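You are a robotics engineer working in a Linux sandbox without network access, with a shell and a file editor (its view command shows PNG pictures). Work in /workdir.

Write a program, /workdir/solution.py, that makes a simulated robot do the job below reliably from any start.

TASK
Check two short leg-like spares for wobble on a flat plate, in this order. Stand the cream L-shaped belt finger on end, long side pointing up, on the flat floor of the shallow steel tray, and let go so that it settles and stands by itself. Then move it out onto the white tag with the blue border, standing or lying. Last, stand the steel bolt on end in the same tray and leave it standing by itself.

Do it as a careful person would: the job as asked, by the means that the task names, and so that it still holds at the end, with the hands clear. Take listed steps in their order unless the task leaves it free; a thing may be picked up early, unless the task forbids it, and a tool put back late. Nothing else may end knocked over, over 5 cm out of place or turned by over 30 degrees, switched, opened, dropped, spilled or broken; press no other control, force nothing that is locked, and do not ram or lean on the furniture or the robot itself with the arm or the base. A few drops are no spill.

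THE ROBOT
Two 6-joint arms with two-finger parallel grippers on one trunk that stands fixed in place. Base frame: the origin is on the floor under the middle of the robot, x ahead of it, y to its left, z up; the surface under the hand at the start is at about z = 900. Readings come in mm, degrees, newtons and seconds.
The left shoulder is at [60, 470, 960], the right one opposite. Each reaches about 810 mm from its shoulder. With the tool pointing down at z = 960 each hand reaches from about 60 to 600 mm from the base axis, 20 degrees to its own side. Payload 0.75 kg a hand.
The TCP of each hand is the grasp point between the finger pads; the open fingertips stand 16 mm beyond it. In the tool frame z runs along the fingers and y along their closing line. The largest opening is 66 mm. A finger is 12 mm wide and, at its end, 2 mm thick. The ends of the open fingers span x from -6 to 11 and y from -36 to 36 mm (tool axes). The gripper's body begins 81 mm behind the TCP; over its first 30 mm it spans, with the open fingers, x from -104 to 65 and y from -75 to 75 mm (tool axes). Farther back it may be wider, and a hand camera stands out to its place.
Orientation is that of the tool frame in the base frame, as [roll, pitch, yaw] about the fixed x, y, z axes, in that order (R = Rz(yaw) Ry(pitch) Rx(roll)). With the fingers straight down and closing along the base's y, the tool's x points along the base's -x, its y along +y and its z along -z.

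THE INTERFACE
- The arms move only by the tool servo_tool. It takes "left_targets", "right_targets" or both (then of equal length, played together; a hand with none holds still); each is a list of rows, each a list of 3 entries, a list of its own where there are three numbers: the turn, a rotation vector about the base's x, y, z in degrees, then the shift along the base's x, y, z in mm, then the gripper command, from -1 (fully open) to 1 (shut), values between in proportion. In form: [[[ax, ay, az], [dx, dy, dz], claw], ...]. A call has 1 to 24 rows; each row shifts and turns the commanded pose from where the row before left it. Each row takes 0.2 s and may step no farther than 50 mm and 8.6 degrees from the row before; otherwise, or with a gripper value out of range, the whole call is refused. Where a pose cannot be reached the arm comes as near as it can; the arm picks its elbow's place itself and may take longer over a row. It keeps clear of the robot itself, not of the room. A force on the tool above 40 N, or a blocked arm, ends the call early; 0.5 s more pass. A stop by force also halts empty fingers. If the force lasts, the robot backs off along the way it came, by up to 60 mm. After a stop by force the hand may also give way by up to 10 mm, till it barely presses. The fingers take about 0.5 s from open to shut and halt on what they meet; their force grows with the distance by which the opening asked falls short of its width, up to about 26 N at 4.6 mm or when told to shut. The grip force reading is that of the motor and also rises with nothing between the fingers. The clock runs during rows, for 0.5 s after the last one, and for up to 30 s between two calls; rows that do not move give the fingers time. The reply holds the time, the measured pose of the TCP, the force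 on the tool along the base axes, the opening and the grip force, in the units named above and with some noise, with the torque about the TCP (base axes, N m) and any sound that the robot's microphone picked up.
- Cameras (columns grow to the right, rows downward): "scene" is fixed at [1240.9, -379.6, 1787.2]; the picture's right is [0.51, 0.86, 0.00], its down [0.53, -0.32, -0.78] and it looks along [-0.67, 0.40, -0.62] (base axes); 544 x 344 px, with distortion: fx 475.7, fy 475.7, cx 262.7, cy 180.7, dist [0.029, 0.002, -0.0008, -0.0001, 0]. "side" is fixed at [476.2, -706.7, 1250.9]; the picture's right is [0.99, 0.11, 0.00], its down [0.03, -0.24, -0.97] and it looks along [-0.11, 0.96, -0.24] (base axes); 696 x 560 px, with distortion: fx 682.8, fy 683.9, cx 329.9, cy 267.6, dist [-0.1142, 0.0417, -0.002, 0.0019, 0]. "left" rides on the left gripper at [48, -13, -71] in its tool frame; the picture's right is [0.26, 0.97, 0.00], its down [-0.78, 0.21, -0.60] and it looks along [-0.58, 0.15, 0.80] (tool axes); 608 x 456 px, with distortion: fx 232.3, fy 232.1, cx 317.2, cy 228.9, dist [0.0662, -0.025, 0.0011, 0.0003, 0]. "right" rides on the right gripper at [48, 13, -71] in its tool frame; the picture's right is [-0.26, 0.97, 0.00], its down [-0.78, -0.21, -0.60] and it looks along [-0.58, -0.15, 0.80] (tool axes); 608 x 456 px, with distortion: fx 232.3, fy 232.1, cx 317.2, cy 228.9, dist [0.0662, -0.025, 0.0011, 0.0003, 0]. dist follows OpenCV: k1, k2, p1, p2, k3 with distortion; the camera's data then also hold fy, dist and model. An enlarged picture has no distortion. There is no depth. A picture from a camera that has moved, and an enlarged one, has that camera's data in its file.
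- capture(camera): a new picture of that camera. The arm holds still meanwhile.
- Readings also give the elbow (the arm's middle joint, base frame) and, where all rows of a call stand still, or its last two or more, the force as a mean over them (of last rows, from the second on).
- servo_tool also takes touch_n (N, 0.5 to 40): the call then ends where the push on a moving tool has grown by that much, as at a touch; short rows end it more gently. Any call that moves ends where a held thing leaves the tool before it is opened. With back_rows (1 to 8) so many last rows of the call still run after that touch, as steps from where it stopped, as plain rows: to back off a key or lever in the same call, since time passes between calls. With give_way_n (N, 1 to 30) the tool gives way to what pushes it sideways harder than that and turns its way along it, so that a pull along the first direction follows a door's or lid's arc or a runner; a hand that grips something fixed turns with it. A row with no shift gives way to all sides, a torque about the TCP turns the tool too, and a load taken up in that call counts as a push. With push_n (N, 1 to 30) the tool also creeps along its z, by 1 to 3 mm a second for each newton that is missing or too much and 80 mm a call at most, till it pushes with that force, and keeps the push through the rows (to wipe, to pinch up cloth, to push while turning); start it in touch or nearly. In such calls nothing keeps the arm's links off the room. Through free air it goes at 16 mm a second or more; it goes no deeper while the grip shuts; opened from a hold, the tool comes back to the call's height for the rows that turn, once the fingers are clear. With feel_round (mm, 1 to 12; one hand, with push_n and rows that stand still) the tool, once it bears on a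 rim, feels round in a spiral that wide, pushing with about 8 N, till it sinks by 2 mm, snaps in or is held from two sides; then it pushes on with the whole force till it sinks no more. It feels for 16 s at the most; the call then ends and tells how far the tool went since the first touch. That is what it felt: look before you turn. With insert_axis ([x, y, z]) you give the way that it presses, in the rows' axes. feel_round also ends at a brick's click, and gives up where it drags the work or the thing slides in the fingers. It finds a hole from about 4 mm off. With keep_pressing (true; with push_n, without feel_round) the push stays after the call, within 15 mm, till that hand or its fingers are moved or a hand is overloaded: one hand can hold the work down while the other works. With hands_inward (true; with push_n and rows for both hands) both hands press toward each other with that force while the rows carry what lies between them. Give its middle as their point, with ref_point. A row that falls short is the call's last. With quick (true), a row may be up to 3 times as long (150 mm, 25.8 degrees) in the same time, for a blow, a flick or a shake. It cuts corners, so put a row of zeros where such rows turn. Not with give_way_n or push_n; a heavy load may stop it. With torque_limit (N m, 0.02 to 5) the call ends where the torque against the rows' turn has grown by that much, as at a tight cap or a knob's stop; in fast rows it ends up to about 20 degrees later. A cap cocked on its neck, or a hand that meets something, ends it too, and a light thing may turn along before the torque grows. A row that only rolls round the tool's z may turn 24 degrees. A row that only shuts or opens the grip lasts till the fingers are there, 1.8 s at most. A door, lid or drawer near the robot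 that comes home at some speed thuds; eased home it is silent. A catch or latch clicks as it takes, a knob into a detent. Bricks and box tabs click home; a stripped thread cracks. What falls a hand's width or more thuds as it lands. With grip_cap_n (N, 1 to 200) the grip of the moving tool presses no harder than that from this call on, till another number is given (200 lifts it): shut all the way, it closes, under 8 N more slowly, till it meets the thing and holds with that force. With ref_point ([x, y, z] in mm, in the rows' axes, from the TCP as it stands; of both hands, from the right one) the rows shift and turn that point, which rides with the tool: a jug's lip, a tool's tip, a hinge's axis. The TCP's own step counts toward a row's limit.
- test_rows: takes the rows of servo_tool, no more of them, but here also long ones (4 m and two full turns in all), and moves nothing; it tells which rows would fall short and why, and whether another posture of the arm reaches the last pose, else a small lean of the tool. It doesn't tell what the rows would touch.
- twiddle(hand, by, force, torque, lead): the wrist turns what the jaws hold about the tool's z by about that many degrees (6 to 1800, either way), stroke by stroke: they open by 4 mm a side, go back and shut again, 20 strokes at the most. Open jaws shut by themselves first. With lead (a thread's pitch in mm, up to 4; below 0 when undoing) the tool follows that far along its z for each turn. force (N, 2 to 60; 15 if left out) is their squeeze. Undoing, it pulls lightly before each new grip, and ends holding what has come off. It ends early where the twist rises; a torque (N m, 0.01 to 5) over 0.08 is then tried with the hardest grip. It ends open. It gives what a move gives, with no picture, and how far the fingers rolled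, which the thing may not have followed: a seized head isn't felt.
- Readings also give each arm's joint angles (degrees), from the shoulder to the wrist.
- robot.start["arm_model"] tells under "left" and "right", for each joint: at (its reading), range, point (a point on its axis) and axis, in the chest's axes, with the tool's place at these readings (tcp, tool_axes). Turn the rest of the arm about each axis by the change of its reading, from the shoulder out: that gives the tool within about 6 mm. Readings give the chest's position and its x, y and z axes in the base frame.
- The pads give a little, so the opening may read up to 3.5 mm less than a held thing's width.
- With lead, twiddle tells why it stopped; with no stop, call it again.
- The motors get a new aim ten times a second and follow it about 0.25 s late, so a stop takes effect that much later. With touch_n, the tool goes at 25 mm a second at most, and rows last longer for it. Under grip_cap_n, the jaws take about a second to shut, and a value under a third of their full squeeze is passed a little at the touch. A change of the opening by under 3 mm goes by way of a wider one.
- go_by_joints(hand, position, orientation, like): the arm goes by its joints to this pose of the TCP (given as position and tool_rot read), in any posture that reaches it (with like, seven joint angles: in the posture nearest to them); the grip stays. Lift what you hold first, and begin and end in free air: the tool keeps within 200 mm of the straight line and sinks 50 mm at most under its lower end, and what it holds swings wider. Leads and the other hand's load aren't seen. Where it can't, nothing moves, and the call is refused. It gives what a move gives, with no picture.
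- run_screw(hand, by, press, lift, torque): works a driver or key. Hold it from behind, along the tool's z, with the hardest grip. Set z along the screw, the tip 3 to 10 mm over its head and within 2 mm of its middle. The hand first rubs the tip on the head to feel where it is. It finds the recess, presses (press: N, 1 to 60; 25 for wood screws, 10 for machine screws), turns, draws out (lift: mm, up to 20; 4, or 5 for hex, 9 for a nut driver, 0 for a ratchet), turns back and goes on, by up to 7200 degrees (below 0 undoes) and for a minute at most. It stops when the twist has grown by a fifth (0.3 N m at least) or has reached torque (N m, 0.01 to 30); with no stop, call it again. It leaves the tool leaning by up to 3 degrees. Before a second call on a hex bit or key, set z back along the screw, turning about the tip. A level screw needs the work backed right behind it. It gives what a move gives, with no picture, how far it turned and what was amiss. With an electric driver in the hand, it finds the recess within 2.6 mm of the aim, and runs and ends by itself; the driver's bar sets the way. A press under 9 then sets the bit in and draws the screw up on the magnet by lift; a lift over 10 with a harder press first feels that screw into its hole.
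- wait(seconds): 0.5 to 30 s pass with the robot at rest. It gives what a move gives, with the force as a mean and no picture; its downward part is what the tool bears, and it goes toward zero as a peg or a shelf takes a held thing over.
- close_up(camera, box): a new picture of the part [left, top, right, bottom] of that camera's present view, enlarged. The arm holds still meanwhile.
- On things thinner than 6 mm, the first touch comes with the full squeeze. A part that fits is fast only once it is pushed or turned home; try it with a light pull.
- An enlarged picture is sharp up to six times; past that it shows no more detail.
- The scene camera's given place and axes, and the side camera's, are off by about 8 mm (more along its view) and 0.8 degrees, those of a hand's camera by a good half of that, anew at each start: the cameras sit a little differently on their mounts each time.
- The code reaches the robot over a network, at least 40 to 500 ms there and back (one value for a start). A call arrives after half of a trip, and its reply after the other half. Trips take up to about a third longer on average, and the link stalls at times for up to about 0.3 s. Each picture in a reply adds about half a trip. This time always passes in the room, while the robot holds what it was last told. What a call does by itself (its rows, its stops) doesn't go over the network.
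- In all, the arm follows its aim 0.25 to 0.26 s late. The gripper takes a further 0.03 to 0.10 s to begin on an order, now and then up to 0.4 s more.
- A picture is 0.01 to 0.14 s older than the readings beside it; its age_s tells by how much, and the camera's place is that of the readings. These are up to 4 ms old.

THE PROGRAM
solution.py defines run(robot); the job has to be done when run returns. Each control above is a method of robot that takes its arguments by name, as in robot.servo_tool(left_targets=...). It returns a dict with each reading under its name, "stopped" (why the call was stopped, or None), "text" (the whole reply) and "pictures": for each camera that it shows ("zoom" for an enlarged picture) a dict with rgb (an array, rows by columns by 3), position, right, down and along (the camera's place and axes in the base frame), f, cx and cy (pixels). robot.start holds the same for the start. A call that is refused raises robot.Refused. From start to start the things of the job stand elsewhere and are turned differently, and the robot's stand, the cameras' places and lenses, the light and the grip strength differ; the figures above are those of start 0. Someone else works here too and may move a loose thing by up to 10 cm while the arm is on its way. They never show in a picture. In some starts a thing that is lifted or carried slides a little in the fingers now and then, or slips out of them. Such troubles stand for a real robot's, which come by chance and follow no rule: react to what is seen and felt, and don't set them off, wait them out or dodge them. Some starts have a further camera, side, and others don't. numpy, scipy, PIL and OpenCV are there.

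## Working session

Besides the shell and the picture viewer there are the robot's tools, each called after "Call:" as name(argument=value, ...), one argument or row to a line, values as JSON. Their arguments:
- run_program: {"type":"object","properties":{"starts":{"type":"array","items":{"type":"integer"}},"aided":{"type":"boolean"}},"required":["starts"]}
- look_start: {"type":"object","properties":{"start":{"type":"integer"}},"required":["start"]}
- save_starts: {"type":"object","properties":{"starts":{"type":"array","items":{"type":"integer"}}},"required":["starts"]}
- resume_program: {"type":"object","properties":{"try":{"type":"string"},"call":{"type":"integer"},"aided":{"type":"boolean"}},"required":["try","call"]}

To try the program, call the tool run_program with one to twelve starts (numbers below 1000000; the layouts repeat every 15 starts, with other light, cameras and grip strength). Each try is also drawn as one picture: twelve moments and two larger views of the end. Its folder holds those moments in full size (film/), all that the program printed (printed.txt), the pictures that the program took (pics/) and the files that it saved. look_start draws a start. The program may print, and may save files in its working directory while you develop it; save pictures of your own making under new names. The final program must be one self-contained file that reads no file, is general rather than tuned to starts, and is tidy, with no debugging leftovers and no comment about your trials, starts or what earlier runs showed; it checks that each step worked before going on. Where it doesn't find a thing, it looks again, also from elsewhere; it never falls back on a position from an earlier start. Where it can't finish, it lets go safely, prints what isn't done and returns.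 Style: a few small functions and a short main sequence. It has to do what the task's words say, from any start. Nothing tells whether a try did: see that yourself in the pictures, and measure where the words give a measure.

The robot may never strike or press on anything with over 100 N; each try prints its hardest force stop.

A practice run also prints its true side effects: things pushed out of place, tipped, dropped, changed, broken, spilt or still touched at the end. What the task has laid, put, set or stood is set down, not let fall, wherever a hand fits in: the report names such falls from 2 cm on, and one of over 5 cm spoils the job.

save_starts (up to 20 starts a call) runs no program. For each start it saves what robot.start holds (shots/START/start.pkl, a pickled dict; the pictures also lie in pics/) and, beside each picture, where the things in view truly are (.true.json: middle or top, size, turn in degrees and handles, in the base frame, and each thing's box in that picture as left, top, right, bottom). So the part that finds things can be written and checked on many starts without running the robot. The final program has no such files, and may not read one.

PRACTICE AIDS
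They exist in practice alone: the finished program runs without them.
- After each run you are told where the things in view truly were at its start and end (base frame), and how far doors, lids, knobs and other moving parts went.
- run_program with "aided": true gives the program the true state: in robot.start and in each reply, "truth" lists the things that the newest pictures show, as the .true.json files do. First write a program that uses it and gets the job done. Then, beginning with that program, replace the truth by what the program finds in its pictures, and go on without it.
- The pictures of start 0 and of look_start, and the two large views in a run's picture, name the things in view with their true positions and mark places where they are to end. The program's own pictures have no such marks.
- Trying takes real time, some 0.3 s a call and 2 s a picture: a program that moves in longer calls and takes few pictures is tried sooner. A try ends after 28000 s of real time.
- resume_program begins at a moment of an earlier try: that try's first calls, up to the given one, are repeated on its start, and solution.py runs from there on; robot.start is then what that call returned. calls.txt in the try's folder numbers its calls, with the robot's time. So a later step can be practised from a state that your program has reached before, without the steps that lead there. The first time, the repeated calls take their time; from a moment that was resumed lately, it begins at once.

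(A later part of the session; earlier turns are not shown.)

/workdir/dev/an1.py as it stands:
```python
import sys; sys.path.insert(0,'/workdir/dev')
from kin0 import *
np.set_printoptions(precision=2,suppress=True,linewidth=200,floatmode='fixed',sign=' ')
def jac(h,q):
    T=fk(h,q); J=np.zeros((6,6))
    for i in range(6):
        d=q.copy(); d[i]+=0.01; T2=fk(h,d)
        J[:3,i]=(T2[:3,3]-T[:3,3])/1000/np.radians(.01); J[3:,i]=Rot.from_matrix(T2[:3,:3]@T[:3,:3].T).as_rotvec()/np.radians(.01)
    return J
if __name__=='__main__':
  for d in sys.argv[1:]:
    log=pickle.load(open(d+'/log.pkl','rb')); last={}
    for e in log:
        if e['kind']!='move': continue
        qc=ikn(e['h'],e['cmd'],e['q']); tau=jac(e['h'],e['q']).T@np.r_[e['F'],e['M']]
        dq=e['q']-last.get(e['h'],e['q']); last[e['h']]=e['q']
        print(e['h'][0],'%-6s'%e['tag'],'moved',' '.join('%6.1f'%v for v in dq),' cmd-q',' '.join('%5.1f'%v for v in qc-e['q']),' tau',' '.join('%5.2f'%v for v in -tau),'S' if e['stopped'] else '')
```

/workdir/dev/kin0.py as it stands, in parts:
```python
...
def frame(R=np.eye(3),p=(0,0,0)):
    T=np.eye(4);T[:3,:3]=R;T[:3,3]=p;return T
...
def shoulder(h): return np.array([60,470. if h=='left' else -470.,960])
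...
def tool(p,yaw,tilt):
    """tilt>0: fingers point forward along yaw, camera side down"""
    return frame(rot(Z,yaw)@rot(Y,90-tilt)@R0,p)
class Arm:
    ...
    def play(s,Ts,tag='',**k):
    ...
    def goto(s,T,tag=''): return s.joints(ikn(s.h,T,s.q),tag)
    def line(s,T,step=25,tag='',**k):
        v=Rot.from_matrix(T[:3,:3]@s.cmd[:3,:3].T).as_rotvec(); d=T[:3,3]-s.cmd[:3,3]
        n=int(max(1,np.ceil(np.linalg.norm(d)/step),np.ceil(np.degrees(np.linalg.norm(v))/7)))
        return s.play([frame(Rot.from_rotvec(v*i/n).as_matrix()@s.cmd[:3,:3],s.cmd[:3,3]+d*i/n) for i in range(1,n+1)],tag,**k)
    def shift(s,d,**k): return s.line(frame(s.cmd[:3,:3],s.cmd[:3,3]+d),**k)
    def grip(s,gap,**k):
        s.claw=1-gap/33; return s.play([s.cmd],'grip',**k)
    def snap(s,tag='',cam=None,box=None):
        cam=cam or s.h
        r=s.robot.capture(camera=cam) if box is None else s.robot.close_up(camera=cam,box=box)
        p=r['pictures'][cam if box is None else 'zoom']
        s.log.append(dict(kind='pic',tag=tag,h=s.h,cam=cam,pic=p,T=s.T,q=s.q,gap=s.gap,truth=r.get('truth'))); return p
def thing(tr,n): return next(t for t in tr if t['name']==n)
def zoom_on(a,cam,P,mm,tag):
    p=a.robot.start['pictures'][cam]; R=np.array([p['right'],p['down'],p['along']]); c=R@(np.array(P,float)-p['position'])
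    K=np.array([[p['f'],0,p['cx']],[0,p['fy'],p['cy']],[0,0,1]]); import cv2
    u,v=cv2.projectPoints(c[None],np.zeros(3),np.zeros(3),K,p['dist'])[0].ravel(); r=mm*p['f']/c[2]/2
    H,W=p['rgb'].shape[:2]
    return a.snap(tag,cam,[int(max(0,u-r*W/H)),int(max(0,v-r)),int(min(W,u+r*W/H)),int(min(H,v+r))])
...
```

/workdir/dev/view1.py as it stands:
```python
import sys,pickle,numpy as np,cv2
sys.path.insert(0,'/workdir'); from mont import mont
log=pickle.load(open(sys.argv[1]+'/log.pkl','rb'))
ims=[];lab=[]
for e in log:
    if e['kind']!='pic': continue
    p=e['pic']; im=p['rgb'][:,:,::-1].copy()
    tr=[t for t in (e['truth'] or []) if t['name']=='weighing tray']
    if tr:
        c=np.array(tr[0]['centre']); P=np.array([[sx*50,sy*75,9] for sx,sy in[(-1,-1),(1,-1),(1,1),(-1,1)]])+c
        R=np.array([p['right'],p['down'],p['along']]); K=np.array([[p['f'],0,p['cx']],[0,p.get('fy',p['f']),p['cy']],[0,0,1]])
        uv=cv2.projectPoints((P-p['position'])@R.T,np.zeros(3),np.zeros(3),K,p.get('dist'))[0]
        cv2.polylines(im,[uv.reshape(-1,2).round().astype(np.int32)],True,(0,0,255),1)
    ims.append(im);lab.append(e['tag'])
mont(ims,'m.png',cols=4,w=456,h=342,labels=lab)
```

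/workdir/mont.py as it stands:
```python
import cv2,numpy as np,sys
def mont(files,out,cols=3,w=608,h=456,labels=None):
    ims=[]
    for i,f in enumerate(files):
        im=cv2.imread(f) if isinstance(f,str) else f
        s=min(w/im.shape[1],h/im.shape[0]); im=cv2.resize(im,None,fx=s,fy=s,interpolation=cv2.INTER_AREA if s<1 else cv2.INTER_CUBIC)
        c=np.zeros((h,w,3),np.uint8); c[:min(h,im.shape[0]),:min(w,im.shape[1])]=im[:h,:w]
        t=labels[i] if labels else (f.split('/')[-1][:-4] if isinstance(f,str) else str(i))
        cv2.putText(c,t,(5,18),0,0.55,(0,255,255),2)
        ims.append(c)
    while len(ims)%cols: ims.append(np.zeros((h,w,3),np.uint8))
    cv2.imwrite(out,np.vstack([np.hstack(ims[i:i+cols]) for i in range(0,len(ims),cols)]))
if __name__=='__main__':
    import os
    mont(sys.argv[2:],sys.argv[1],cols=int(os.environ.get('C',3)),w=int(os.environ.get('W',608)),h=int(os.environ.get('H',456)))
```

```bash
cd /workdir; cat >> dev/kin0.py <<'E'
def settle(a,T,n=5,tol=1.0,ang=0.5):
    for i in range(n):
        d=T[:3,3]-a.T[:3,3]; v=Rot.from_matrix(T[:3,:3]@a.T[:3,:3].T).as_rotvec()
        print('   settle',np.round(d,1),np.round(np.degrees(v),1))
        if np.linalg.norm(d)<tol and np.degrees(np.linalg.norm(v))<ang: break
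        a.play([frame(Rot.from_rotvec(v).as_matrix()@a.cmd[:3,:3],a.cmd[:3,3]+d)],'settle')
E
cat > dev/exp4.py <<'E'
def run(robot):
    log=[]
    try: work(robot,log)
    finally: pickle.dump(log,open('log.pkl','wb'))
def brief(a,tag,name=None):
    t=[x for x in a.r.get('truth',[]) if x['name']==name]
    print(tag,np.round(a.T[:3,3],1),'cmd',np.round(a.cmd[2,3],1),'rot',a.r[a.h+'_tool_rot'],'F',a.F,'gap',a.gap,a.r['stopped'] or '',*[(x['centre'],x['tilt'],x['foot_top_z'][0]) for x in t])
def work(robot,log):
    N='spare belt finger'
    tr=robot.start['truth']; c=np.array(thing(tr,'weighing tray')['centre']); f=np.array(thing(tr,N)['centre'])
    h='left' if f[1]>-100 else 'right'; sg=1 if h=='left' else -1
    o=Arm(robot,'right' if h=='left' else 'left',log); o.goto(tool([250,-400*sg,1150],20*sg,0))
    a=Arm(robot,h,log)
    g=np.array([f[0],f[1]+26,917])
    a.goto(tool(g+[0,0,110],90,-30))
    a.claw=1-50/33
    a.line(tool(g+[0,0,25],90,-30)); settle(a,tool(g+[0,0,20],90,-30)); a.snap('hover')
    for i in range(14):
        a.shift([0,0,-2.5]); brief(a,'dn')
        if i in (5,8,13): a.snap('dn%d'%i); zoom_on(a,'side',g,120,'side dn%d'%i)
    a.shift([0,0,5]); brief(a,'up')
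    a.grip(0); brief(a,'grip',N); a.snap('grip'); zoom_on(a,'side',g,120,'side grip')
    a.shift([0,0,40],step=10); brief(a,'lift',N); a.snap('lift'); zoom_on(a,'side',g+[0,0,30],120,'side lift')
    a.shift([0,0,70]); 
    d=c-shoulder(h); az=np.degrees(np.arctan2(d[1],d[0]))
    P=np.array([c[0],c[1],900+75+25]); a.goto(tool(P+[0,0,45],az+30*sg,60)); a.line(tool(P,az+30*sg,60)); settle(a,tool(P,az+30*sg,60))
    a.snap('above');zoom_on(a,'side',P-[0,0,40],180,'side above'); a.play([a.cmd]); brief(a,'above',N)
    r=a.play([a.cmd]*12,push_n=4,insert_axis=[0,0,-1]); brief(a,'push',N); print(r['text'][-400:])
    a.snap('push');zoom_on(a,'side',P-[0,0,60],180,'side push')
    for gp in (26,32,45,60): a.grip(gp); brief(a,'open',N)
    a.shift(-a.T[:3,2]*60,step=10); a.snap('back'); a.play([a.cmd]); brief(a,'back',N)
E
cat dev/kin0.py dev/exp4.py > solution.py
```

```text
(no output)
```

Call:
run_program(
  starts=[0],
  aided=true,
)

```text
start 0: the program ran to its end; ended at 52 s after 54 calls; force stops 0; side effects: none; picture: runs/006_start0/film.png
truly, at the start (base frame, mm): spare belt finger middle [412.0, -31.0, 915.0], turned 0.0 degrees; weighing tray inside top [440.0, 100.0, 901.0], turned 0.0 degrees; batch tag middle [674.0, 196.0, 901.0], turned 49.0 degrees; bolt middle [420.0, 250.0, 909.0], turned 0.0 degrees; marker pen middle [380.0, -230.0, 909.0], turned 0.0 degrees; weighing tray middle [440.0, 100.0, 909.0], turned 0.0 degrees; plate group middle [625.0, 330.0, 983.0], turned 0.0 degrees; gauge jaw middle [610.0, -194.0, 952.0], slid to 0.0 (shut 27.0, open 0.0); plate group middle [625.0, 405.0, 983.0], turned 0.0 degrees; plate group middle [625.0, 480.0, 983.0], turned 0.0 degrees; setting block middle [570.0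, -355.0, 950.0], turned 0.0 degrees
truly, at the end (base frame, mm): spare belt finger middle [439.0, 97.0, 950.0], turned -104.0 degrees; weighing tray inside top [440.0, 100.0, 901.0], turned 0.0 degrees; batch tag middle [674.0, 196.0, 901.0], turned 49.0 degrees; bolt middle [420.0, 250.0, 909.0], turned 0.0 degrees; weighing tray middle [440.0, 100.0, 909.0], turned 0.0 degrees; plate group middle [625.0, 330.0, 983.0], turned 0.0 degrees; marker pen middle [380.0, -230.0, 909.0], turned 0.0 degrees; gauge jaw middle [610.0, -194.0, 952.0], slid to 0.0 (shut 27.0, open 0.0); plate group middle [625.0, 405.0, 983.0], turned 0.0 degrees; setting block middle [570.0, -355.0, 950.0], turned 0.0 degrees; bench scale tare button middle [552.0, -601.0, 956.0], slid to -0.0 (shut 0.0, open 2.0); plate group middle [625.0, 480.0, 983.0], turned 0.0 degrees
truly, parts that move: gauge jaw slides from 27 (shut) to 0 (open) mm: 0 at the start, 0 to 0 on the way, 0 at the end; test button slides from 0 (shut) to 4 (open) mm: -0 at the start, -0 to -0 on the way, -0 at the end; bench scale tare button slides from 0 (shut) to 2 (open) mm: -0 at the start, -0 to -0 on the way, -0 at the end
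90.1] F [ 3.7 -4.8  5.3] gap 50.0 
dn [413.4  -6.5 927.1] cmd 926.6 rot [-178.9, -30.5, -90.1] F [ 0.5 -0.7  5. ] gap 50.0 
dn [413.5  -6.9 925.7] cmd 924.1 rot [-178.8, -30.6, -90.1] F [ 4.2 -3.5  6.8] gap 50.0 
dn [412.9  -6.8 923.8] cmd 921.6 rot [-178.9, -30.6, -90.2] F [ 4.  -3.5  7.3] gap 50.0 
dn [412.5  -6.2 921. ] cmd 919.1 rot [-178.9, -30.6, -90.1] F [ 4.4 -4.2  6.4] gap 50.0 
dn [412.7  -6.7 918.7] cmd 916.6 rot [-178.9, -30.6, -90.2] F [ 4.  -2.7  6.2] gap 50.0 
dn [412.4  -6.5 915.8] cmd 914.1 rot [-178.9, -30.6, -90.3] F [ 3.7 -5.5  5.7] gap 50.0 
dn [412.4  -6.6 914.3] cmd 911.6 rot [-178.8, -30.7, -90.3] F [ 2.6 -3.8  6.3] gap 50.0 
dn [412.6  -6.7 913.8] cmd 909.1 rot [-178.8, -30.8, -90.4] F [ 4.  -2.6  9.4] gap 50.2 
up [412.5  -6.5 913.6] cmd 914.1 rot [-179.3, -30.8, -89.7] F [-9.2  9.5  0.4] gap 50.0 
grip [410.8  -5.8 913.8] cmd 914.1 rot [-179.7, -30.5, -89.9] F [-16.   16.6  -0.3] gap 22.8  ([413.0, -32.0, 915.0], 0, 900.0)
lift [410.8  -4.9 932.2] cmd 954.1 rot [179.0, -28.9, -89.5] F [-7.4  7.6 -7.5] gap 22.8  ([412.0, -31.0, 933.0], 2, 917.0)
   settle [ 2.5 -3.6 -4.4] [0.5 0.3 0.5]
   settle [ 1.2 -3.6  6.8] [-0.8 -0.3  0. ]
   settle [-0.3  0.7  0.3] [ 0.  -0.2 -0.3]
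above [ 440.5   98.8 1000.2] cmd 1002.4 rot [-179.7, 59.8, 166.4] F [-8.2 12.8 -1.5] gap 22.8  ([436.0, 100.0, 969.0], 91, 920.0)
push [442.7  94.8 981.4] cmd 1002.4 rot [-178.7, 61.2, 167.0] F [ 1.4 -3.3  8.6] gap 22.8  ([439.0, 97.0, 950.0], 91, 901.0)
.7, 1.7, 0.3]
right_mean force: [2.29, 0.89, 0.7]
right_moment: [0.02, -0.05, -0.02]
right_finger_gap: 66.0
right_gripper_force: 0.0
right_joint angles: [19.4, -26.3, 0.0, 96.8, 1.0, 109.7, -0.2]
right_elbow: [-14.9, -496.0, 1255.0]
left joints allow a turn about the tool's z of: [280.0, -70.0]
chest position: [0.0, 0.1, 959.9]
chest axes: [[1.0, 0.0, 0.0001], [0.0, 1.0, 0.0], [-0.0001, 0.0, 1.0]]
open [442.8  95.4 980.8] cmd 1002.4 rot [-178.7, 61.1, 166.9] F [ 0.   0.7 -1.6] gap 25.8  ([439.0, 97.0, 950.0], 90, 901.0)
open [442.9  94.9 981.4] cmd 1002.4 rot [-178.3, 61.2, 167.4] F [ 1.5 -1.3  1.6] gap 31.8  ([439.0, 97.0, 950.0], 90, 901.0)
open [442.8  95.2 981.2] cmd 1002.4 rot [-178.9, 61.2, 166.8] F [-0.7  3.1 -1.1] gap 44.8  ([439.0, 97.0, 950.0], 90, 901.0)
open [443.2  95.  982. ] cmd 1002.4 rot [-178.2, 61.5, 167.5] F [ 1.8 -1.9  1.5] gap 59.8  ([439.0, 97.0, 950.0], 90, 901.0)
back [391.7 107.6 987.2] cmd 1031.0 rot [179.1, 59.5, 165.3] F [  8.4 -14.9  -3.6] gap 59.8  ([439.0, 97.0, 950.0], 90, 901.0)
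```

```bash
cd /workdir; d=$(ls -d runs/* | tail -1); head -32 $d/printed.txt | cut -c1-300; python3 dev/view1.py $d
```

```text
   settle [ 0.7  0.1 -7.1] [-1.4  0.3 -0.4]
   settle [ 0.8 -0.8  2.3] [-0.3  0.1  0.3]
   settle [ 0.7 -0.8  2.3] [ 0.1 -0.3 -0.1]
   settle [ 0.7 -0.7  2.4] [ 0.1 -0.3  0. ]
   settle [ 0.3 -1.8  2.2] [-0.4 -0.3  0.1]
dn [413.6  -5.4 935.6] cmd 941.6 rot [-179.5, -30.1, -89.9] F [ 5.1 -5.3  3.7] gap 50.0 
dn [414.5  -6.  935.5] cmd 939.1 rot [-179.2, -30.3, -89.9] F [ 6.8 -7.5  4.9] gap 50.0 
dn [414.1  -6.6 934.3] cmd 936.6 rot [-179.1, -30.4, -89.9] F [ 6.1 -5.9  5.9] gap 50.0 
dn [413.8  -6.6 933.4] cmd 934.1 rot [-179.1, -30.4, -90.0] F [ 5.5 -5.5  6.5] gap 50.0 
dn [413.5  -6.4 931.4] cmd 931.6 rot [-179.0, -30.4, -90.1] F [ 4.4 -4.8  5.6] gap 50.0 
dn [413.3  -6.4 929.4] cmd 929.1 rot [-178.9, -30.5, -90.1] F [ 3.7 -4.8  5.3] gap 50.0 
dn [413.4  -6.5 927.1] cmd 926.6 rot [-178.9, -30.5, -90.1] F [ 0.5 -0.7  5. ] gap 50.0 
dn [413.5  -6.9 925.7] cmd 924.1 rot [-178.8, -30.6, -90.1] F [ 4.2 -3.5  6.8] gap 50.0 
dn [412.9  -6.8 923.8] cmd 921.6 rot [-178.9, -30.6, -90.2] F [ 4.  -3.5  7.3] gap 50.0 
dn [412.5  -6.2 921. ] cmd 919.1 rot [-178.9, -30.6, -90.1] F [ 4.4 -4.2  6.4] gap 50.0 
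dn [412.7  -6.7 918.7] cmd 916.6 rot [-178.9, -30.6, -90.2] F [ 4.  -2.7  6.2] gap 50.0 
dn [412.4  -6.5 915.8] cmd 914.1 rot [-178.9, -30.6, -90.3] F [ 3.7 -5.5  5.7] gap 50.0 
dn [412.4  -6.6 914.3] cmd 911.6 rot [-178.8, -30.7, -90.3] F [ 2.6 -3.8  6.3] gap 50.0 
dn [412.6  -6.7 913.8] cmd 909.1 rot [-178.8, -30.8, -90.4] F [ 4.  -2.6  9.4] gap 50.2 
up [412.5  -6.5 913.6] cmd 914.1 rot [-179.3, -30.8, -89.7] F [-9.2  9.5  0.4] gap 50.0 
grip [410.8  -5.8 913.8] cmd 914.1 rot [-179.7, -30.5, -89.9] F [-16.   16.6  -0.3] gap 22.8  ([413.0, -32.0, 915.0], 0, 900.0)
lift [410.8  -4.9 932.2] cmd 954.1 rot [179.0, -28.9, -89.5] F [-7.4  7.6 -7.5] gap 22.8  ([412.0, -31.0, 933.0], 2, 917.0)
   settle [ 2.5 -3.6 -4.4] [0.5 0.3 0.5]
   settle [ 1.2 -3.6  6.8] [-0.8 -0.3  0. ]
   settle [-0.3  0.7  0.3] [ 0.  -0.2 -0.3]
above [ 440.5   98.8 1000.2] cmd 1002.4 rot [-179.7, 59.8, 166.4] F [-8.2 12.8 -1.5] gap 22.8  ([436.0, 100.0, 969.0], 91, 920.0)
push [442.7  94.8 981.4] cmd 1002.4 rot [-178.7, 61.2, 167.0] F [ 1.4 -3.3  8.6] gap 22.8  ([439.0, 97.0, 950.0], 91, 901.0)
.7, 1.7, 0.3]
right_mean force: [2.29, 0.89, 0.7]
right_moment: [0.02, -0.05, -0.02]
right_finger_gap: 66.0
right_gripper_force: 0.0
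```

View /workdir/m.png

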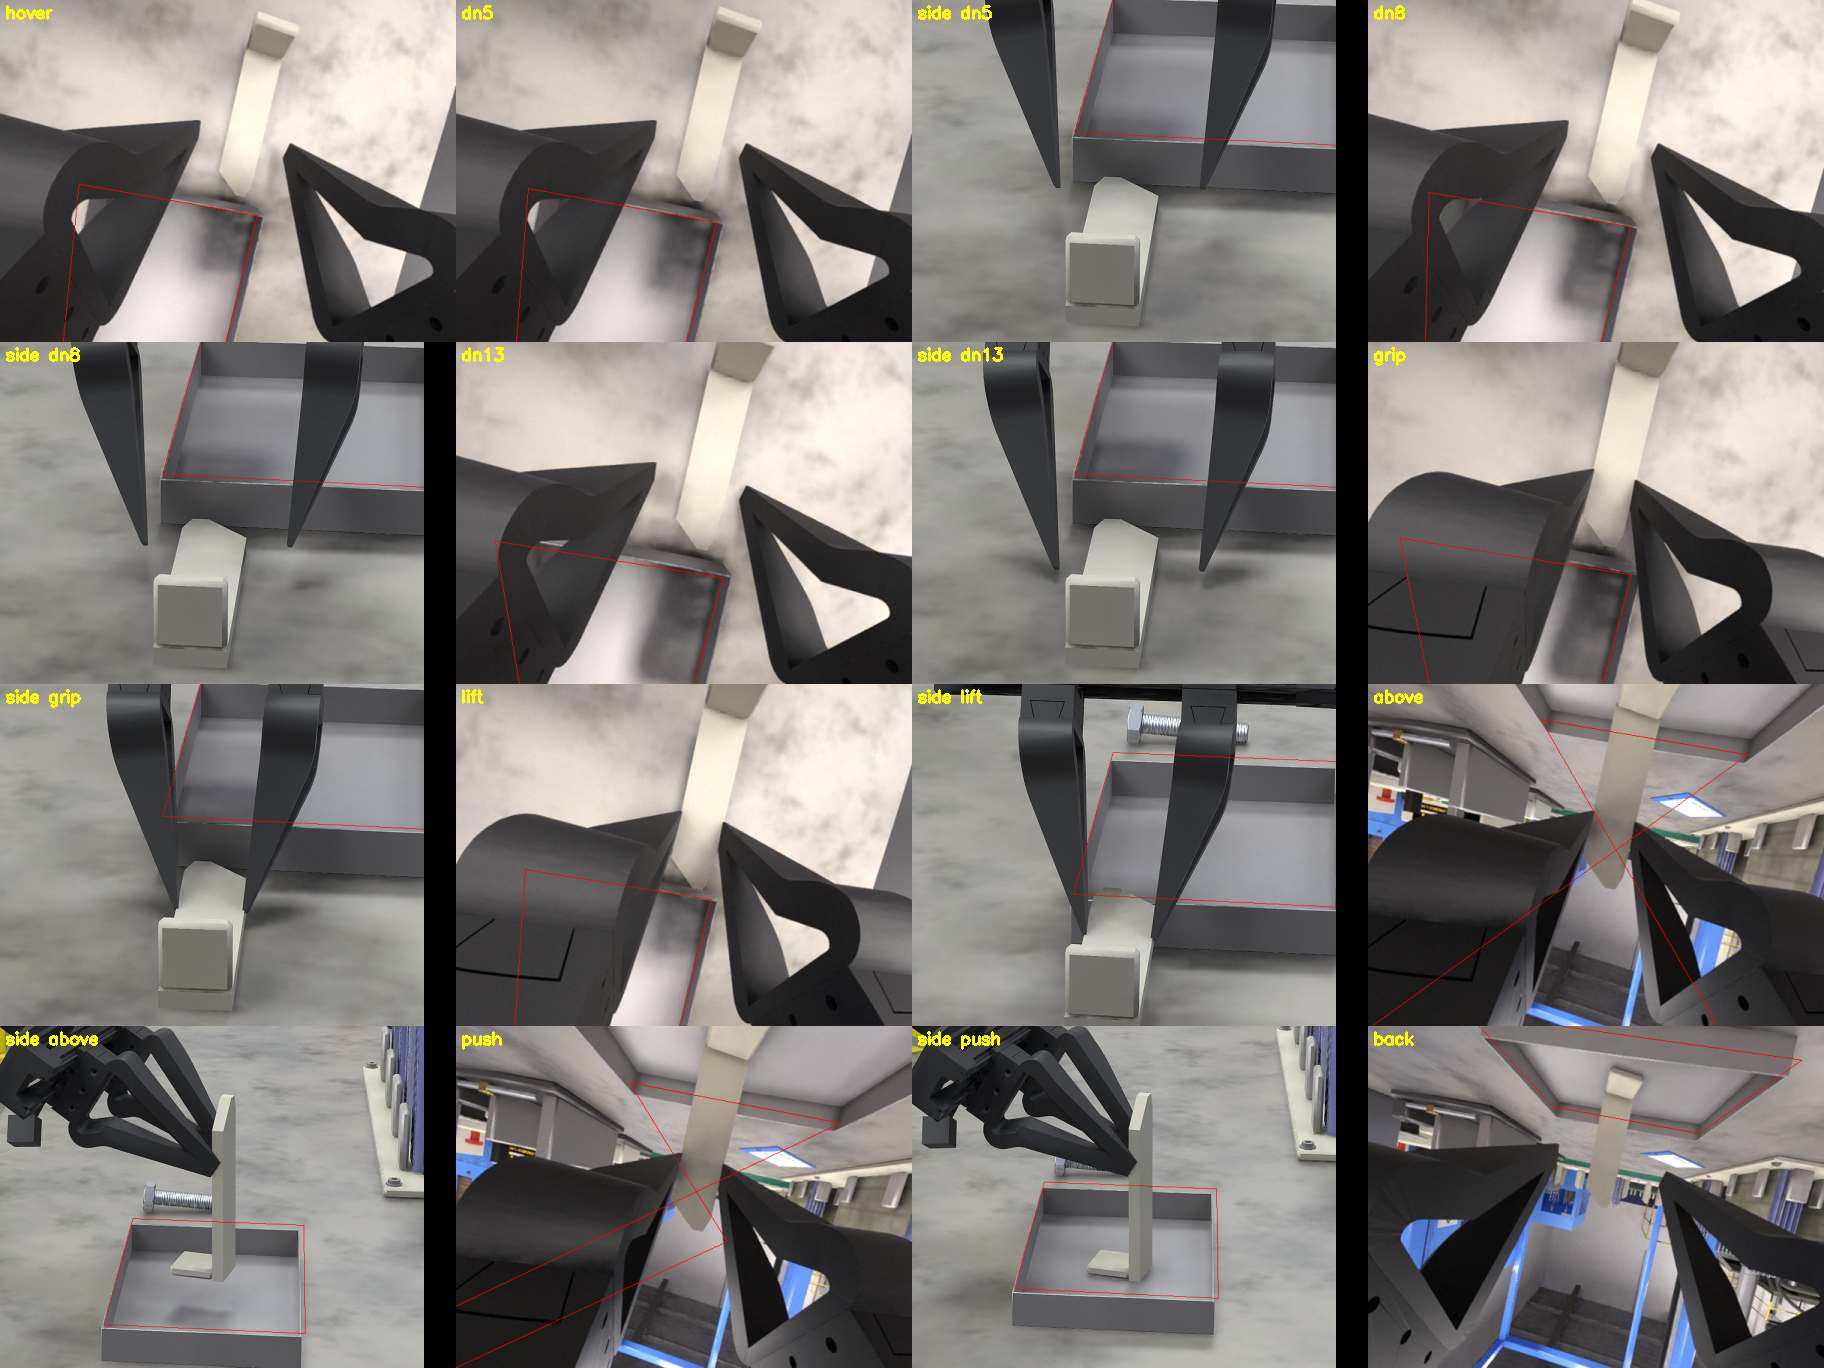

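```bash
cd /workdir; python3 dev/an1.py runs/006_start0 | cut -c1-170; cat > dev/getpic.py <<'E'
import sys,pickle,cv2
sys.path.insert(0,'/workdir'); from mont import mont
log=pickle.load(open(sys.argv[1]+'/log.pkl','rb'))
ims=[e['pic']['rgb'][:,:,::-1].copy() for t in sys.argv[2:] for e in log if e['kind']=='pic' and e['tag']==t]
mont(ims,'m.png',cols=min(3,len(ims)),w=696,h=562,labels=sys.argv[2:]*9)
E
python3 dev/getpic.py runs/006_start0 'side dn13' 'side grip' 'side above'
```

```text
r        moved    0.0    0.0    0.0    0.0    0.0    0.0  cmd-q   0.6  -1.1   1.9  -0.9  -0.9   0.4  tau  0.01  0.25  3.34  0.04  2.10 -0.07 
l        moved    0.0    0.0    0.0    0.0    0.0    0.0  cmd-q  -0.3   0.3  -0.8   1.4  -0.8  -0.5  tau -1.22 -1.38 -4.42  0.29 -3.88  0.06 
l        moved    0.2    1.9   12.0    2.1  -13.9   -5.1  cmd-q  -0.5  -0.4   1.3   2.0  -1.2  -1.8  tau  0.42  3.79  3.35 -0.28  1.10  0.06 
l settle moved   -0.4    0.0    2.2    2.1   -2.2   -2.6  cmd-q  -0.6  -0.2   0.8   2.2  -0.8  -1.8  tau -0.45  3.67  3.85 -0.66  1.43  0.03 
l settle moved   -0.2    0.0    0.1    0.6    0.0    0.0  cmd-q  -0.5  -0.2   0.3   1.8  -0.7  -1.5  tau -0.98  0.51 -0.54 -0.08 -0.66  0.07 
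l settle moved    0.0    0.0    0.0    0.1    0.0   -0.1  cmd-q  -0.4  -0.2  -0.2   1.3  -0.4  -1.2  tau -1.23  0.85 -0.34 -0.23 -0.60  0.01 
l settle moved    0.0    0.0   -0.3   -0.6    0.5    0.2  cmd-q  -0.3  -0.2  -0.4   1.4  -0.7  -1.0  tau -1.30 -3.01 -6.83  0.65 -4.20 -0.01 
l settle moved    0.1    0.0    0.0   -0.2   -0.7    0.4  cmd-q  -0.3  -0.3  -0.5   1.6  -0.3  -1.3  tau  0.15  0.47  0.37 -0.13 -0.09 -0.03 
l        moved    0.1    0.0    0.0    0.0   -0.4    0.0  cmd-q  -0.4  -0.2  -0.3   1.8  -0.3  -1.5  tau  0.42  2.02  2.76 -0.31  1.23  0.00 
l        moved    0.0    0.0    0.1    0.0   -0.4    0.0  cmd-q  -0.4  -0.1  -0.1   1.9  -0.3  -1.7  tau  0.48  2.84  3.90 -0.39  1.86  0.01 
l        moved    0.1    0.0    0.2    0.0   -0.3   -0.1  cmd-q  -0.5   0.1   0.0   2.0  -0.3  -1.8  tau  0.69  3.38  3.87 -0.35  1.62  0.03 
l        moved    0.0    0.0    0.2    0.1   -0.3   -0.2  cmd-q  -0.5   0.2   0.1   2.0  -0.4  -1.8  tau  0.56  3.72  3.92 -0.40  1.52  0.02 
l        moved    0.0    0.0    0.4    0.1   -0.4   -0.2  cmd-q  -0.5   0.3  -0.1   2.0  -0.3  -1.8  tau  0.27  3.21  3.34 -0.38  1.25  0.04 
l        moved    0.0    0.1    0.4    0.1   -0.4   -0.2  cmd-q  -0.5   0.3  -0.2   2.0  -0.3  -1.9  tau -0.03  3.01  3.11 -0.47  1.10 -0.01 
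l        moved    0.0    0.1    0.2    0.2   -0.3   -0.2  cmd-q  -0.5   0.4  -0.1   2.0  -0.3  -1.9  tau -0.11  2.64  1.71 -0.24  0.13  0.01 
l        moved    0.0    0.0    0.3    0.1   -0.4   -0.2  cmd-q  -0.5   0.5  -0.2   2.0  -0.3  -1.9  tau  0.66  3.89  3.52 -0.34  1.14  0.01 
l        moved    0.0    0.1    0.2    0.1   -0.3   -0.2  cmd-q  -0.5   0.5  -0.1   2.0  -0.3  -1.9  tau  0.54  4.20  3.69 -0.36  1.14  0.05 
l        moved    0.0    0.0    0.6    0.2   -0.5   -0.3  cmd-q  -0.5   0.7  -0.5   1.9  -0.2  -1.8  tau  0.52  3.68  3.54 -0.41  1.20 -0.01 
l        moved    0.0    0.2    0.0    0.1   -0.2   -0.2  cmd-q  -0.5   0.6  -0.3   2.0  -0.3  -1.8  tau  0.80  3.48  3.08 -0.29  0.91  0.01 
l        moved    0.0    0.2    0.3    0.2   -0.4   -0.3  cmd-q  -0.5   0.6  -0.3   1.9  -0.2  -1.7  tau -0.32  3.37  3.46 -0.51  1.20  0.06 
l        moved    0.0    0.0    0.3    0.1   -0.3   -0.2  cmd-q  -0.5   0.7  -0.4   1.9  -0.3  -1.7  tau -0.20  3.62  3.15 -0.50  0.88  0.01 
l        moved    0.0    0.0    0.1    0.2   -0.2   -0.3  cmd-q  -0.5   0.9  -0.3   1.9  -0.4  -1.7  tau  0.77  5.33  4.19 -0.51  1.01  0.03 
l        moved   -0.1    0.1    0.0    0.1    0.1    0.5  cmd-q  -0.4   0.5  -0.7   1.5   0.2  -1.7  tau -0.89 -0.13 -2.97  0.02 -2.13 -0.08 
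l grip   moved    0.1    0.0   -0.2   -0.1    0.7    0.0  cmd-q  -0.5   0.5  -0.5   1.6  -0.5  -1.7  tau -1.60 -0.88 -5.61  0.20 -3.87 -0.10 
l        moved   -0.1    0.1   -4.4   -1.8    5.8    2.8  cmd-q  -0.4  -1.6  -0.5   1.5  -0.7  -1.2  tau -0.74 -4.44 -4.96  0.53 -2.15 -0.03 
l        moved    0.0    0.2  -12.3   -2.3   12.0    5.4  cmd-q  -0.4  -2.8   0.2   1.3  -1.0  -0.9  tau  0.07 -5.48 -3.89  0.65 -0.93 -0.02 
l        moved   10.0  -25.1   47.5  -88.2  -31.4  -47.6  cmd-q   0.2  -1.7  -0.6   0.6   0.3  -0.9  tau -2.12 -2.12  3.62  0.57  2.52 -0.12 
l        moved    0.0    0.5    5.1   -9.3   -2.8   11.5  cmd-q   0.2   1.2  -1.1   0.5   0.6  -0.3  tau -1.24  2.75  2.84  0.59  0.27 -0.05 
l settle moved    0.0    1.4   -0.2    0.0    0.4    0.0  cmd-q   0.3   1.1  -2.2   1.2   0.8  -0.9  tau  2.30  0.54 -4.18 -0.87 -1.96  0.05 
l settle moved    0.2    0.2   -1.4    1.1    0.5   -0.7  cmd-q   0.2   0.9  -1.8   0.6   0.4  -0.7  tau  2.42  0.12 -4.16 -0.83 -2.09  0.08 
l        moved    0.1    0.0   -0.2    0.1    0.0   -0.1  cmd-q   0.1   0.9  -1.6   0.5   0.4  -0.6  tau  1.73 -0.17 -4.22 -0.90 -1.86  0.08 
l        moved    0.0    2.4    1.5   -7.4   -0.9    8.5  cmd-q   0.1  -1.5  -3.1   7.9   1.3  -9.1  tau -0.41  4.26  4.03  0.95 -0.21 -0.03 
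l grip   moved    0.0    0.0    0.0    0.3    0.0   -0.2  cmd-q   0.1  -1.5  -3.1   7.6   1.3  -8.9  tau  0.41 -0.82 -0.76 -0.12 -0.26  0.04 
l grip   moved    0.0    0.0    0.0   -0.4    0.0    0.4  cmd-q   0.1  -1.5  -3.1   8.0   1.3  -9.3  tau -0.05  0.79  1.09  0.22  0.23 -0.04 
l grip   moved    0.0    0.0    0.0    0.2    0.0   -0.4  cmd-q   0.1  -1.5  -3.1   7.8   1.3  -8.9  tau  0.62 -0.47 -1.13 -0.20 -0.15  0.06 
l grip   moved    0.0    0.0    0.0   -0.5    0.0    0.8  cmd-q   0.1  -1.5  -3.1   8.3   1.3  -9.7  tau -0.11  0.76  1.25  0.24  0.26 -0.07 
l        moved    5.7   -6.3    6.8    4.7    4.9   -1.7  cmd-q   0.1  -3.8  -3.9   7.2   2.1  -9.4  tau -1.85 -2.28  3.13  0.88  2.49  0.05 
l        moved    0.0   -0.1    0.1    0.1    0.1    0.0  cmd-q   0.1  -3.7  -4.0   7.1   2.0  -9.4  tau -2.24 -2.08  3.21  0.88  2.63  0.05 
```

View /workdir/m.png

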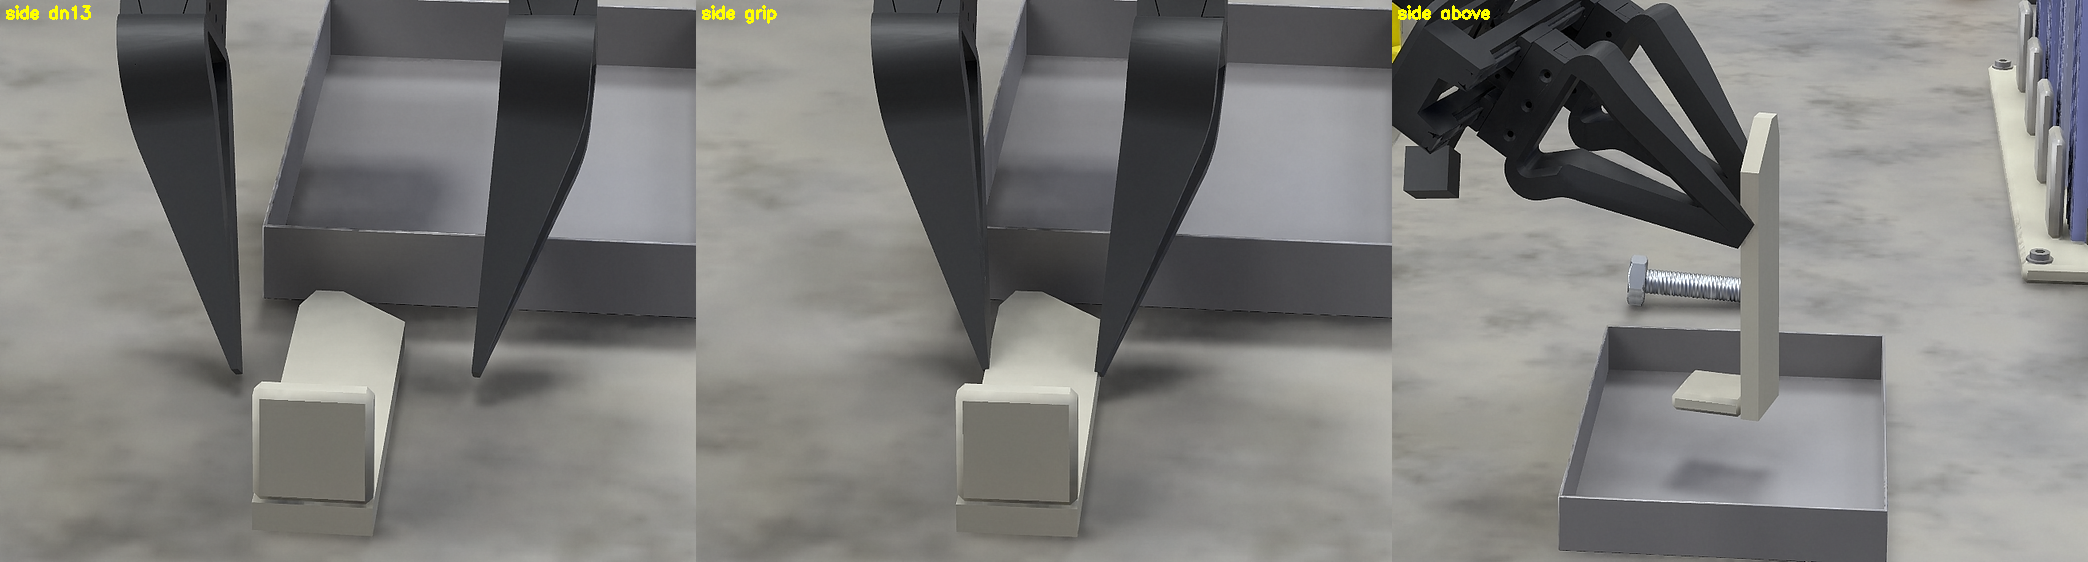

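```bash
cd /workdir; cat > dev/exp5.py <<'E'
def run(robot):
    log=[]
    try: work(robot,log)
    finally: pickle.dump(log,open('log.pkl','wb'))
def hand_zoom(a,P,mm,tag,p):
    R=np.array([p['right'],p['down'],p['along']]); c=R@(np.array(P,float)-p['position'])
    u,v=c[:2]/c[2]*p['f']+[p['cx'],p['cy']]; r=mm*p['f']/np.linalg.norm(c)/2
    return a.snap(tag,a.h,[int(max(0,u-r*4/3)),int(max(0,v-r)),int(min(608,u+r*4/3)),int(min(456,v+r))])
def work(robot,log):
    N='spare belt finger'
    tr=robot.start['truth']; c=np.array(thing(tr,'weighing tray')['centre']); f=np.array(thing(tr,N)['centre']); b=np.array(thing(tr,'bolt')['centre'])
    h='left' if f[1]>-100 else 'right'; sg=1 if h=='left' else -1
    A={k:Arm(robot,k,log) for k in ('left','right')}
    A['left'].goto(tool([200,560,1150],20,0)); A['right'].goto(tool([200,-560,1150],-20,0))
    a=A[h]
    a.snap('scene','scene'); zoom_on(a,'scene',c,330,'scene wide')
    zoom_on(a,'scene',f,160,'scene finger'); zoom_on(a,'scene',b,130,'scene bolt')
    g=np.array([f[0],f[1]+22,917])
    a.goto(tool(g+[0,0,120],90,-30)); a.line(tool(g+[0,0,70],90,-30)); p=a.snap('finger70'); hand_zoom(a,f,220,'finger70z',p)
    a.line(tool(g+[0,0,25],90,-30)); p=a.snap('finger25'); hand_zoom(a,f,200,'finger25z',p)
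    a.shift([0,0,110]); a.goto(tool([200,560*sg,1150],20*sg,0))
    a=A['left']; g=b+[10,0,8]; al=-30 if b[1]>200 else 35
    a.goto(tool(g+[-30,0,130],0,al+5)); a.line(tool(g+[-15,0,60],0,al)); p=a.snap('bolt60'); hand_zoom(a,b,140,'bolt60z',p)
    a.line(tool(g+[0,0,22],0,al)); p=a.snap('bolt25'); hand_zoom(a,b,120,'bolt25z',p)
    a.shift([-20,0,100])
E
cat dev/kin0.py dev/exp5.py > solution.py
```

```text
(no output)
```

Call:
run_program(
  starts=[6,11,16],
  aided=true,
)

```text
start 6: the program ran to its end; ended at 40 s after 25 calls; force stops 0; side effects: none; picture: runs/007_start6/film.png
truly, at the start (base frame, mm): spare belt finger middle [412.0, -281.0, 915.0], turned 0.0 degrees; weighing tray inside top [440.0, -150.0, 901.0], turned 0.0 degrees; batch tag middle [619.0, -160.0, 901.0], turned -55.0 degrees; bolt middle [420.0, 0.0, 909.0], turned 0.0 degrees; weighing tray middle [440.0, -150.0, 909.0], turned 0.0 degrees; plate group middle [625.0, 80.0, 983.0], turned 0.0 degrees; plate group middle [625.0, 155.0, 983.0], turned 0.0 degrees; marker pen middle [380.0, -480.0, 909.0], turned 0.0 degrees; plate group middle [625.0, 230.0, 983.0], turned 0.0 degrees; torn plate group middle [625.0, 305.0, 983.0], turned 0.0 degrees; top bench drawer middle [461.0, 290.0, 753.0], slid to 0.0 (shut 0.0, open 380.0); gauge jaw middle [610.0, -444.0, 952.0], slid to 0.0 (shut 27.0, open 0.0)
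truly, at the end (base frame, mm): spare belt finger middle [412.0, -281.0, 915.0], turned 0.0 degrees; weighing tray inside top [440.0, -150.0, 901.0], turned 0.0 degrees; batch tag middle [619.0, -160.0, 901.0], turned -55.0 degrees; bolt middle [420.0, 0.0, 909.0], turned 0.0 degrees; weighing tray middle [440.0, -150.0, 909.0], turned 0.0 degrees; plate group middle [625.0, 80.0, 983.0], turned 0.0 degrees; plate group middle [625.0, 155.0, 983.0], turned 0.0 degrees; marker pen middle [380.0, -480.0, 909.0], turned 0.0 degrees; plate group middle [625.0, 230.0, 983.0], turned 0.0 degrees; torn plate group middle [625.0, 305.0, 983.0], turned 0.0 degrees; top bench drawer middle [461.0, 290.0, 753.0], slid to 0.0 (shut 0.0, open 380.0); setting block middle [570.0, -605.0, 950.0], turned 0.0 degrees; plate group middle [835.0, 80.0, 983.0], turned 0.0 degrees; plate group middle [835.0, 155.0, 983.0], turned 0.0 degrees
truly, parts that move: top bench drawer slides from 0 (shut) to 380 (open) mm: 0 at the start, 0 to 0 on the way, 0 at the end; gauge jaw slides from 27 (shut) to 0 (open) mm: 0 at the start, 0 to 0 on the way, 0 at the end; test button slides from 0 (shut) to 4 (open) mm: -0 at the start, -0 to -0 on the way, -0 at the end

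start 11: the program ran to its end; ended at 40 s after 25 calls; force stops 0; side effects: none; picture: runs/007_start11/film.png
truly, at the start (base frame, mm): spare belt finger middle [412.0, -31.0, 915.0], turned 0.0 degrees; weighing tray inside top [440.0, 100.0, 901.0], turned 0.0 degrees; batch tag middle [640.0, 170.0, 901.0], turned 94.0 degrees; bolt middle [420.0, 250.0, 909.0], turned 0.0 degrees; plate group middle [625.0, 330.0, 983.0], turned 0.0 degrees; marker pen middle [380.0, -230.0, 909.0], turned 0.0 degrees; plate group middle [625.0, 405.0, 983.0], turned 0.0 degrees; weighing tray middle [440.0, 100.0, 909.0], turned 0.0 degrees; plate group middle [625.0, 480.0, 983.0], turned 0.0 degrees; torn plate group middle [625.0, 555.0, 983.0], turned 0.0 degrees; gauge jaw middle [610.0, -194.0, 952.0], slid to 0.0 (shut 27.0, open 0.0); setting block middle [570.0, -355.0, 950.0], turned 0.0 degrees
truly, at the end (base frame, mm): spare belt finger middle [412.0, -31.0, 915.0], turned 0.0 degrees; weighing tray inside top [440.0, 100.0, 901.0], turned 0.0 degrees; batch tag middle [640.0, 170.0, 901.0], turned 94.0 degrees; bolt middle [420.0, 250.0, 909.0], turned 0.0 degrees; weighing tray middle [440.0, 100.0, 909.0], turned 0.0 degrees; plate group middle [625.0, 330.0, 983.0], turned 0.0 degrees; plate group middle [625.0, 405.0, 983.0], turned 0.0 degrees; plate group middle [625.0, 480.0, 983.0], turned 0.0 degrees; torn plate group middle [625.0, 555.0, 983.0], turned 0.0 degrees; bench scale tare button middle [552.0, -601.0, 956.0], slid to -0.0 (shut 0.0, open 2.0); plate group middle [835.0, 330.0, 983.0], turned 0.0 degrees; marker pen middle [380.0, -230.0, 909.0], turned 0.0 degrees
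truly, parts that move: gauge jaw slides from 27 (shut) to 0 (open) mm: 0 at the start, 0 to 0 on the way, 0 at the end; bench scale tare button slides from 0 (shut) to 2 (open) mm: -0 at the start, -0 to -0 on the way, -0 at the end; test button slides from 0 (shut) to 4 (open) mm: -0 at the start, -0 to -0 on the way, -0 at the end

start 16: the program ran to its end; ended at 48 s after 26 calls; force stops 0; side effects: none; picture: runs/007_start16/film.png
truly, at the start (base frame, mm): spare belt finger middle [412.0, -31.0, 915.0], turned 0.0 degrees; weighing tray inside top [440.0, 100.0, 901.0], turned 0.0 degrees; batch tag middle [610.0, 180.0, 901.0], turned -148.0 degrees; bolt middle [420.0, 250.0, 909.0], turned 0.0 degrees; weighing tray middle [440.0, 100.0, 909.0], turned 0.0 degrees; marker pen middle [380.0, -230.0, 909.0], turned 0.0 degrees; plate group middle [625.0, 330.0, 983.0], turned 0.0 degrees; plate group middle [625.0, 405.0, 983.0], turned 0.0 degrees; plate group middle [625.0, 480.0, 983.0], turned 0.0 degrees; gauge jaw middle [610.0, -194.0, 952.0], slid to 0.0 (shut 27.0, open 0.0); torn plate group middle [625.0, 555.0, 983.0], turned 0.0 degrees; top bench drawer middle [461.0, 540.0, 753.0], slid to 0.0 (shut 0.0, open 380.0)
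truly, at the end (base frame, mm): spare belt finger middle [412.0, -31.0, 915.0], turned 0.0 degrees; weighing tray inside top [440.0, 100.0, 901.0], turned 0.0 degrees; batch tag middle [610.0, 180.0, 901.0], turned -148.0 degrees; bolt middle [420.0, 250.0, 909.0], turned 0.0 degrees; weighing tray middle [440.0, 100.0, 909.0], turned 0.0 degrees; plate group middle [625.0, 330.0, 983.0], turned 0.0 degrees; plate group middle [625.0, 405.0, 983.0], turned 0.0 degrees; plate group middle [625.0, 480.0, 983.0], turned 0.0 degrees; torn plate group middle [625.0, 555.0, 983.0], turned 0.0 degrees; top bench drawer middle [461.0, 540.0, 753.0], slid to 0.0 (shut 0.0, open 380.0); bench scale tare button middle [552.0, -601.0, 956.0], slid to -0.0 (shut 0.0, open 2.0); plate group middle [835.0, 330.0, 983.0], turned 0.0 degrees
truly, parts that move: gauge jaw slides from 27 (shut) to 0 (open) mm: 0 at the start, 0 to 0 on the way, 0 at the end; top bench drawer slides from 0 (shut) to 380 (open) mm: 0 at the start, 0 to 0 on the way, 0 at the end; bench scale tare button slides from 0 (shut) to 2 (open) mm: -0 at the start, -0 to -0 on the way, -0 at the end
```

```bash
cd /workdir; python3 - <<'E'
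import pickle,glob
from mont import mont
ims=[];lab=[]
for d in sorted(glob.glob('runs/007_*')):
    for e in pickle.load(open(d+'/log.pkl','rb')):
        if e['kind']=='pic': ims.append(e['pic']['rgb'][:,:,::-1].copy()); lab.append(d[-2:]+' '+e['tag'])
mont(ims,'m.png',cols=6,w=340,h=255,labels=lab)
E
```

```text
(no output)
```

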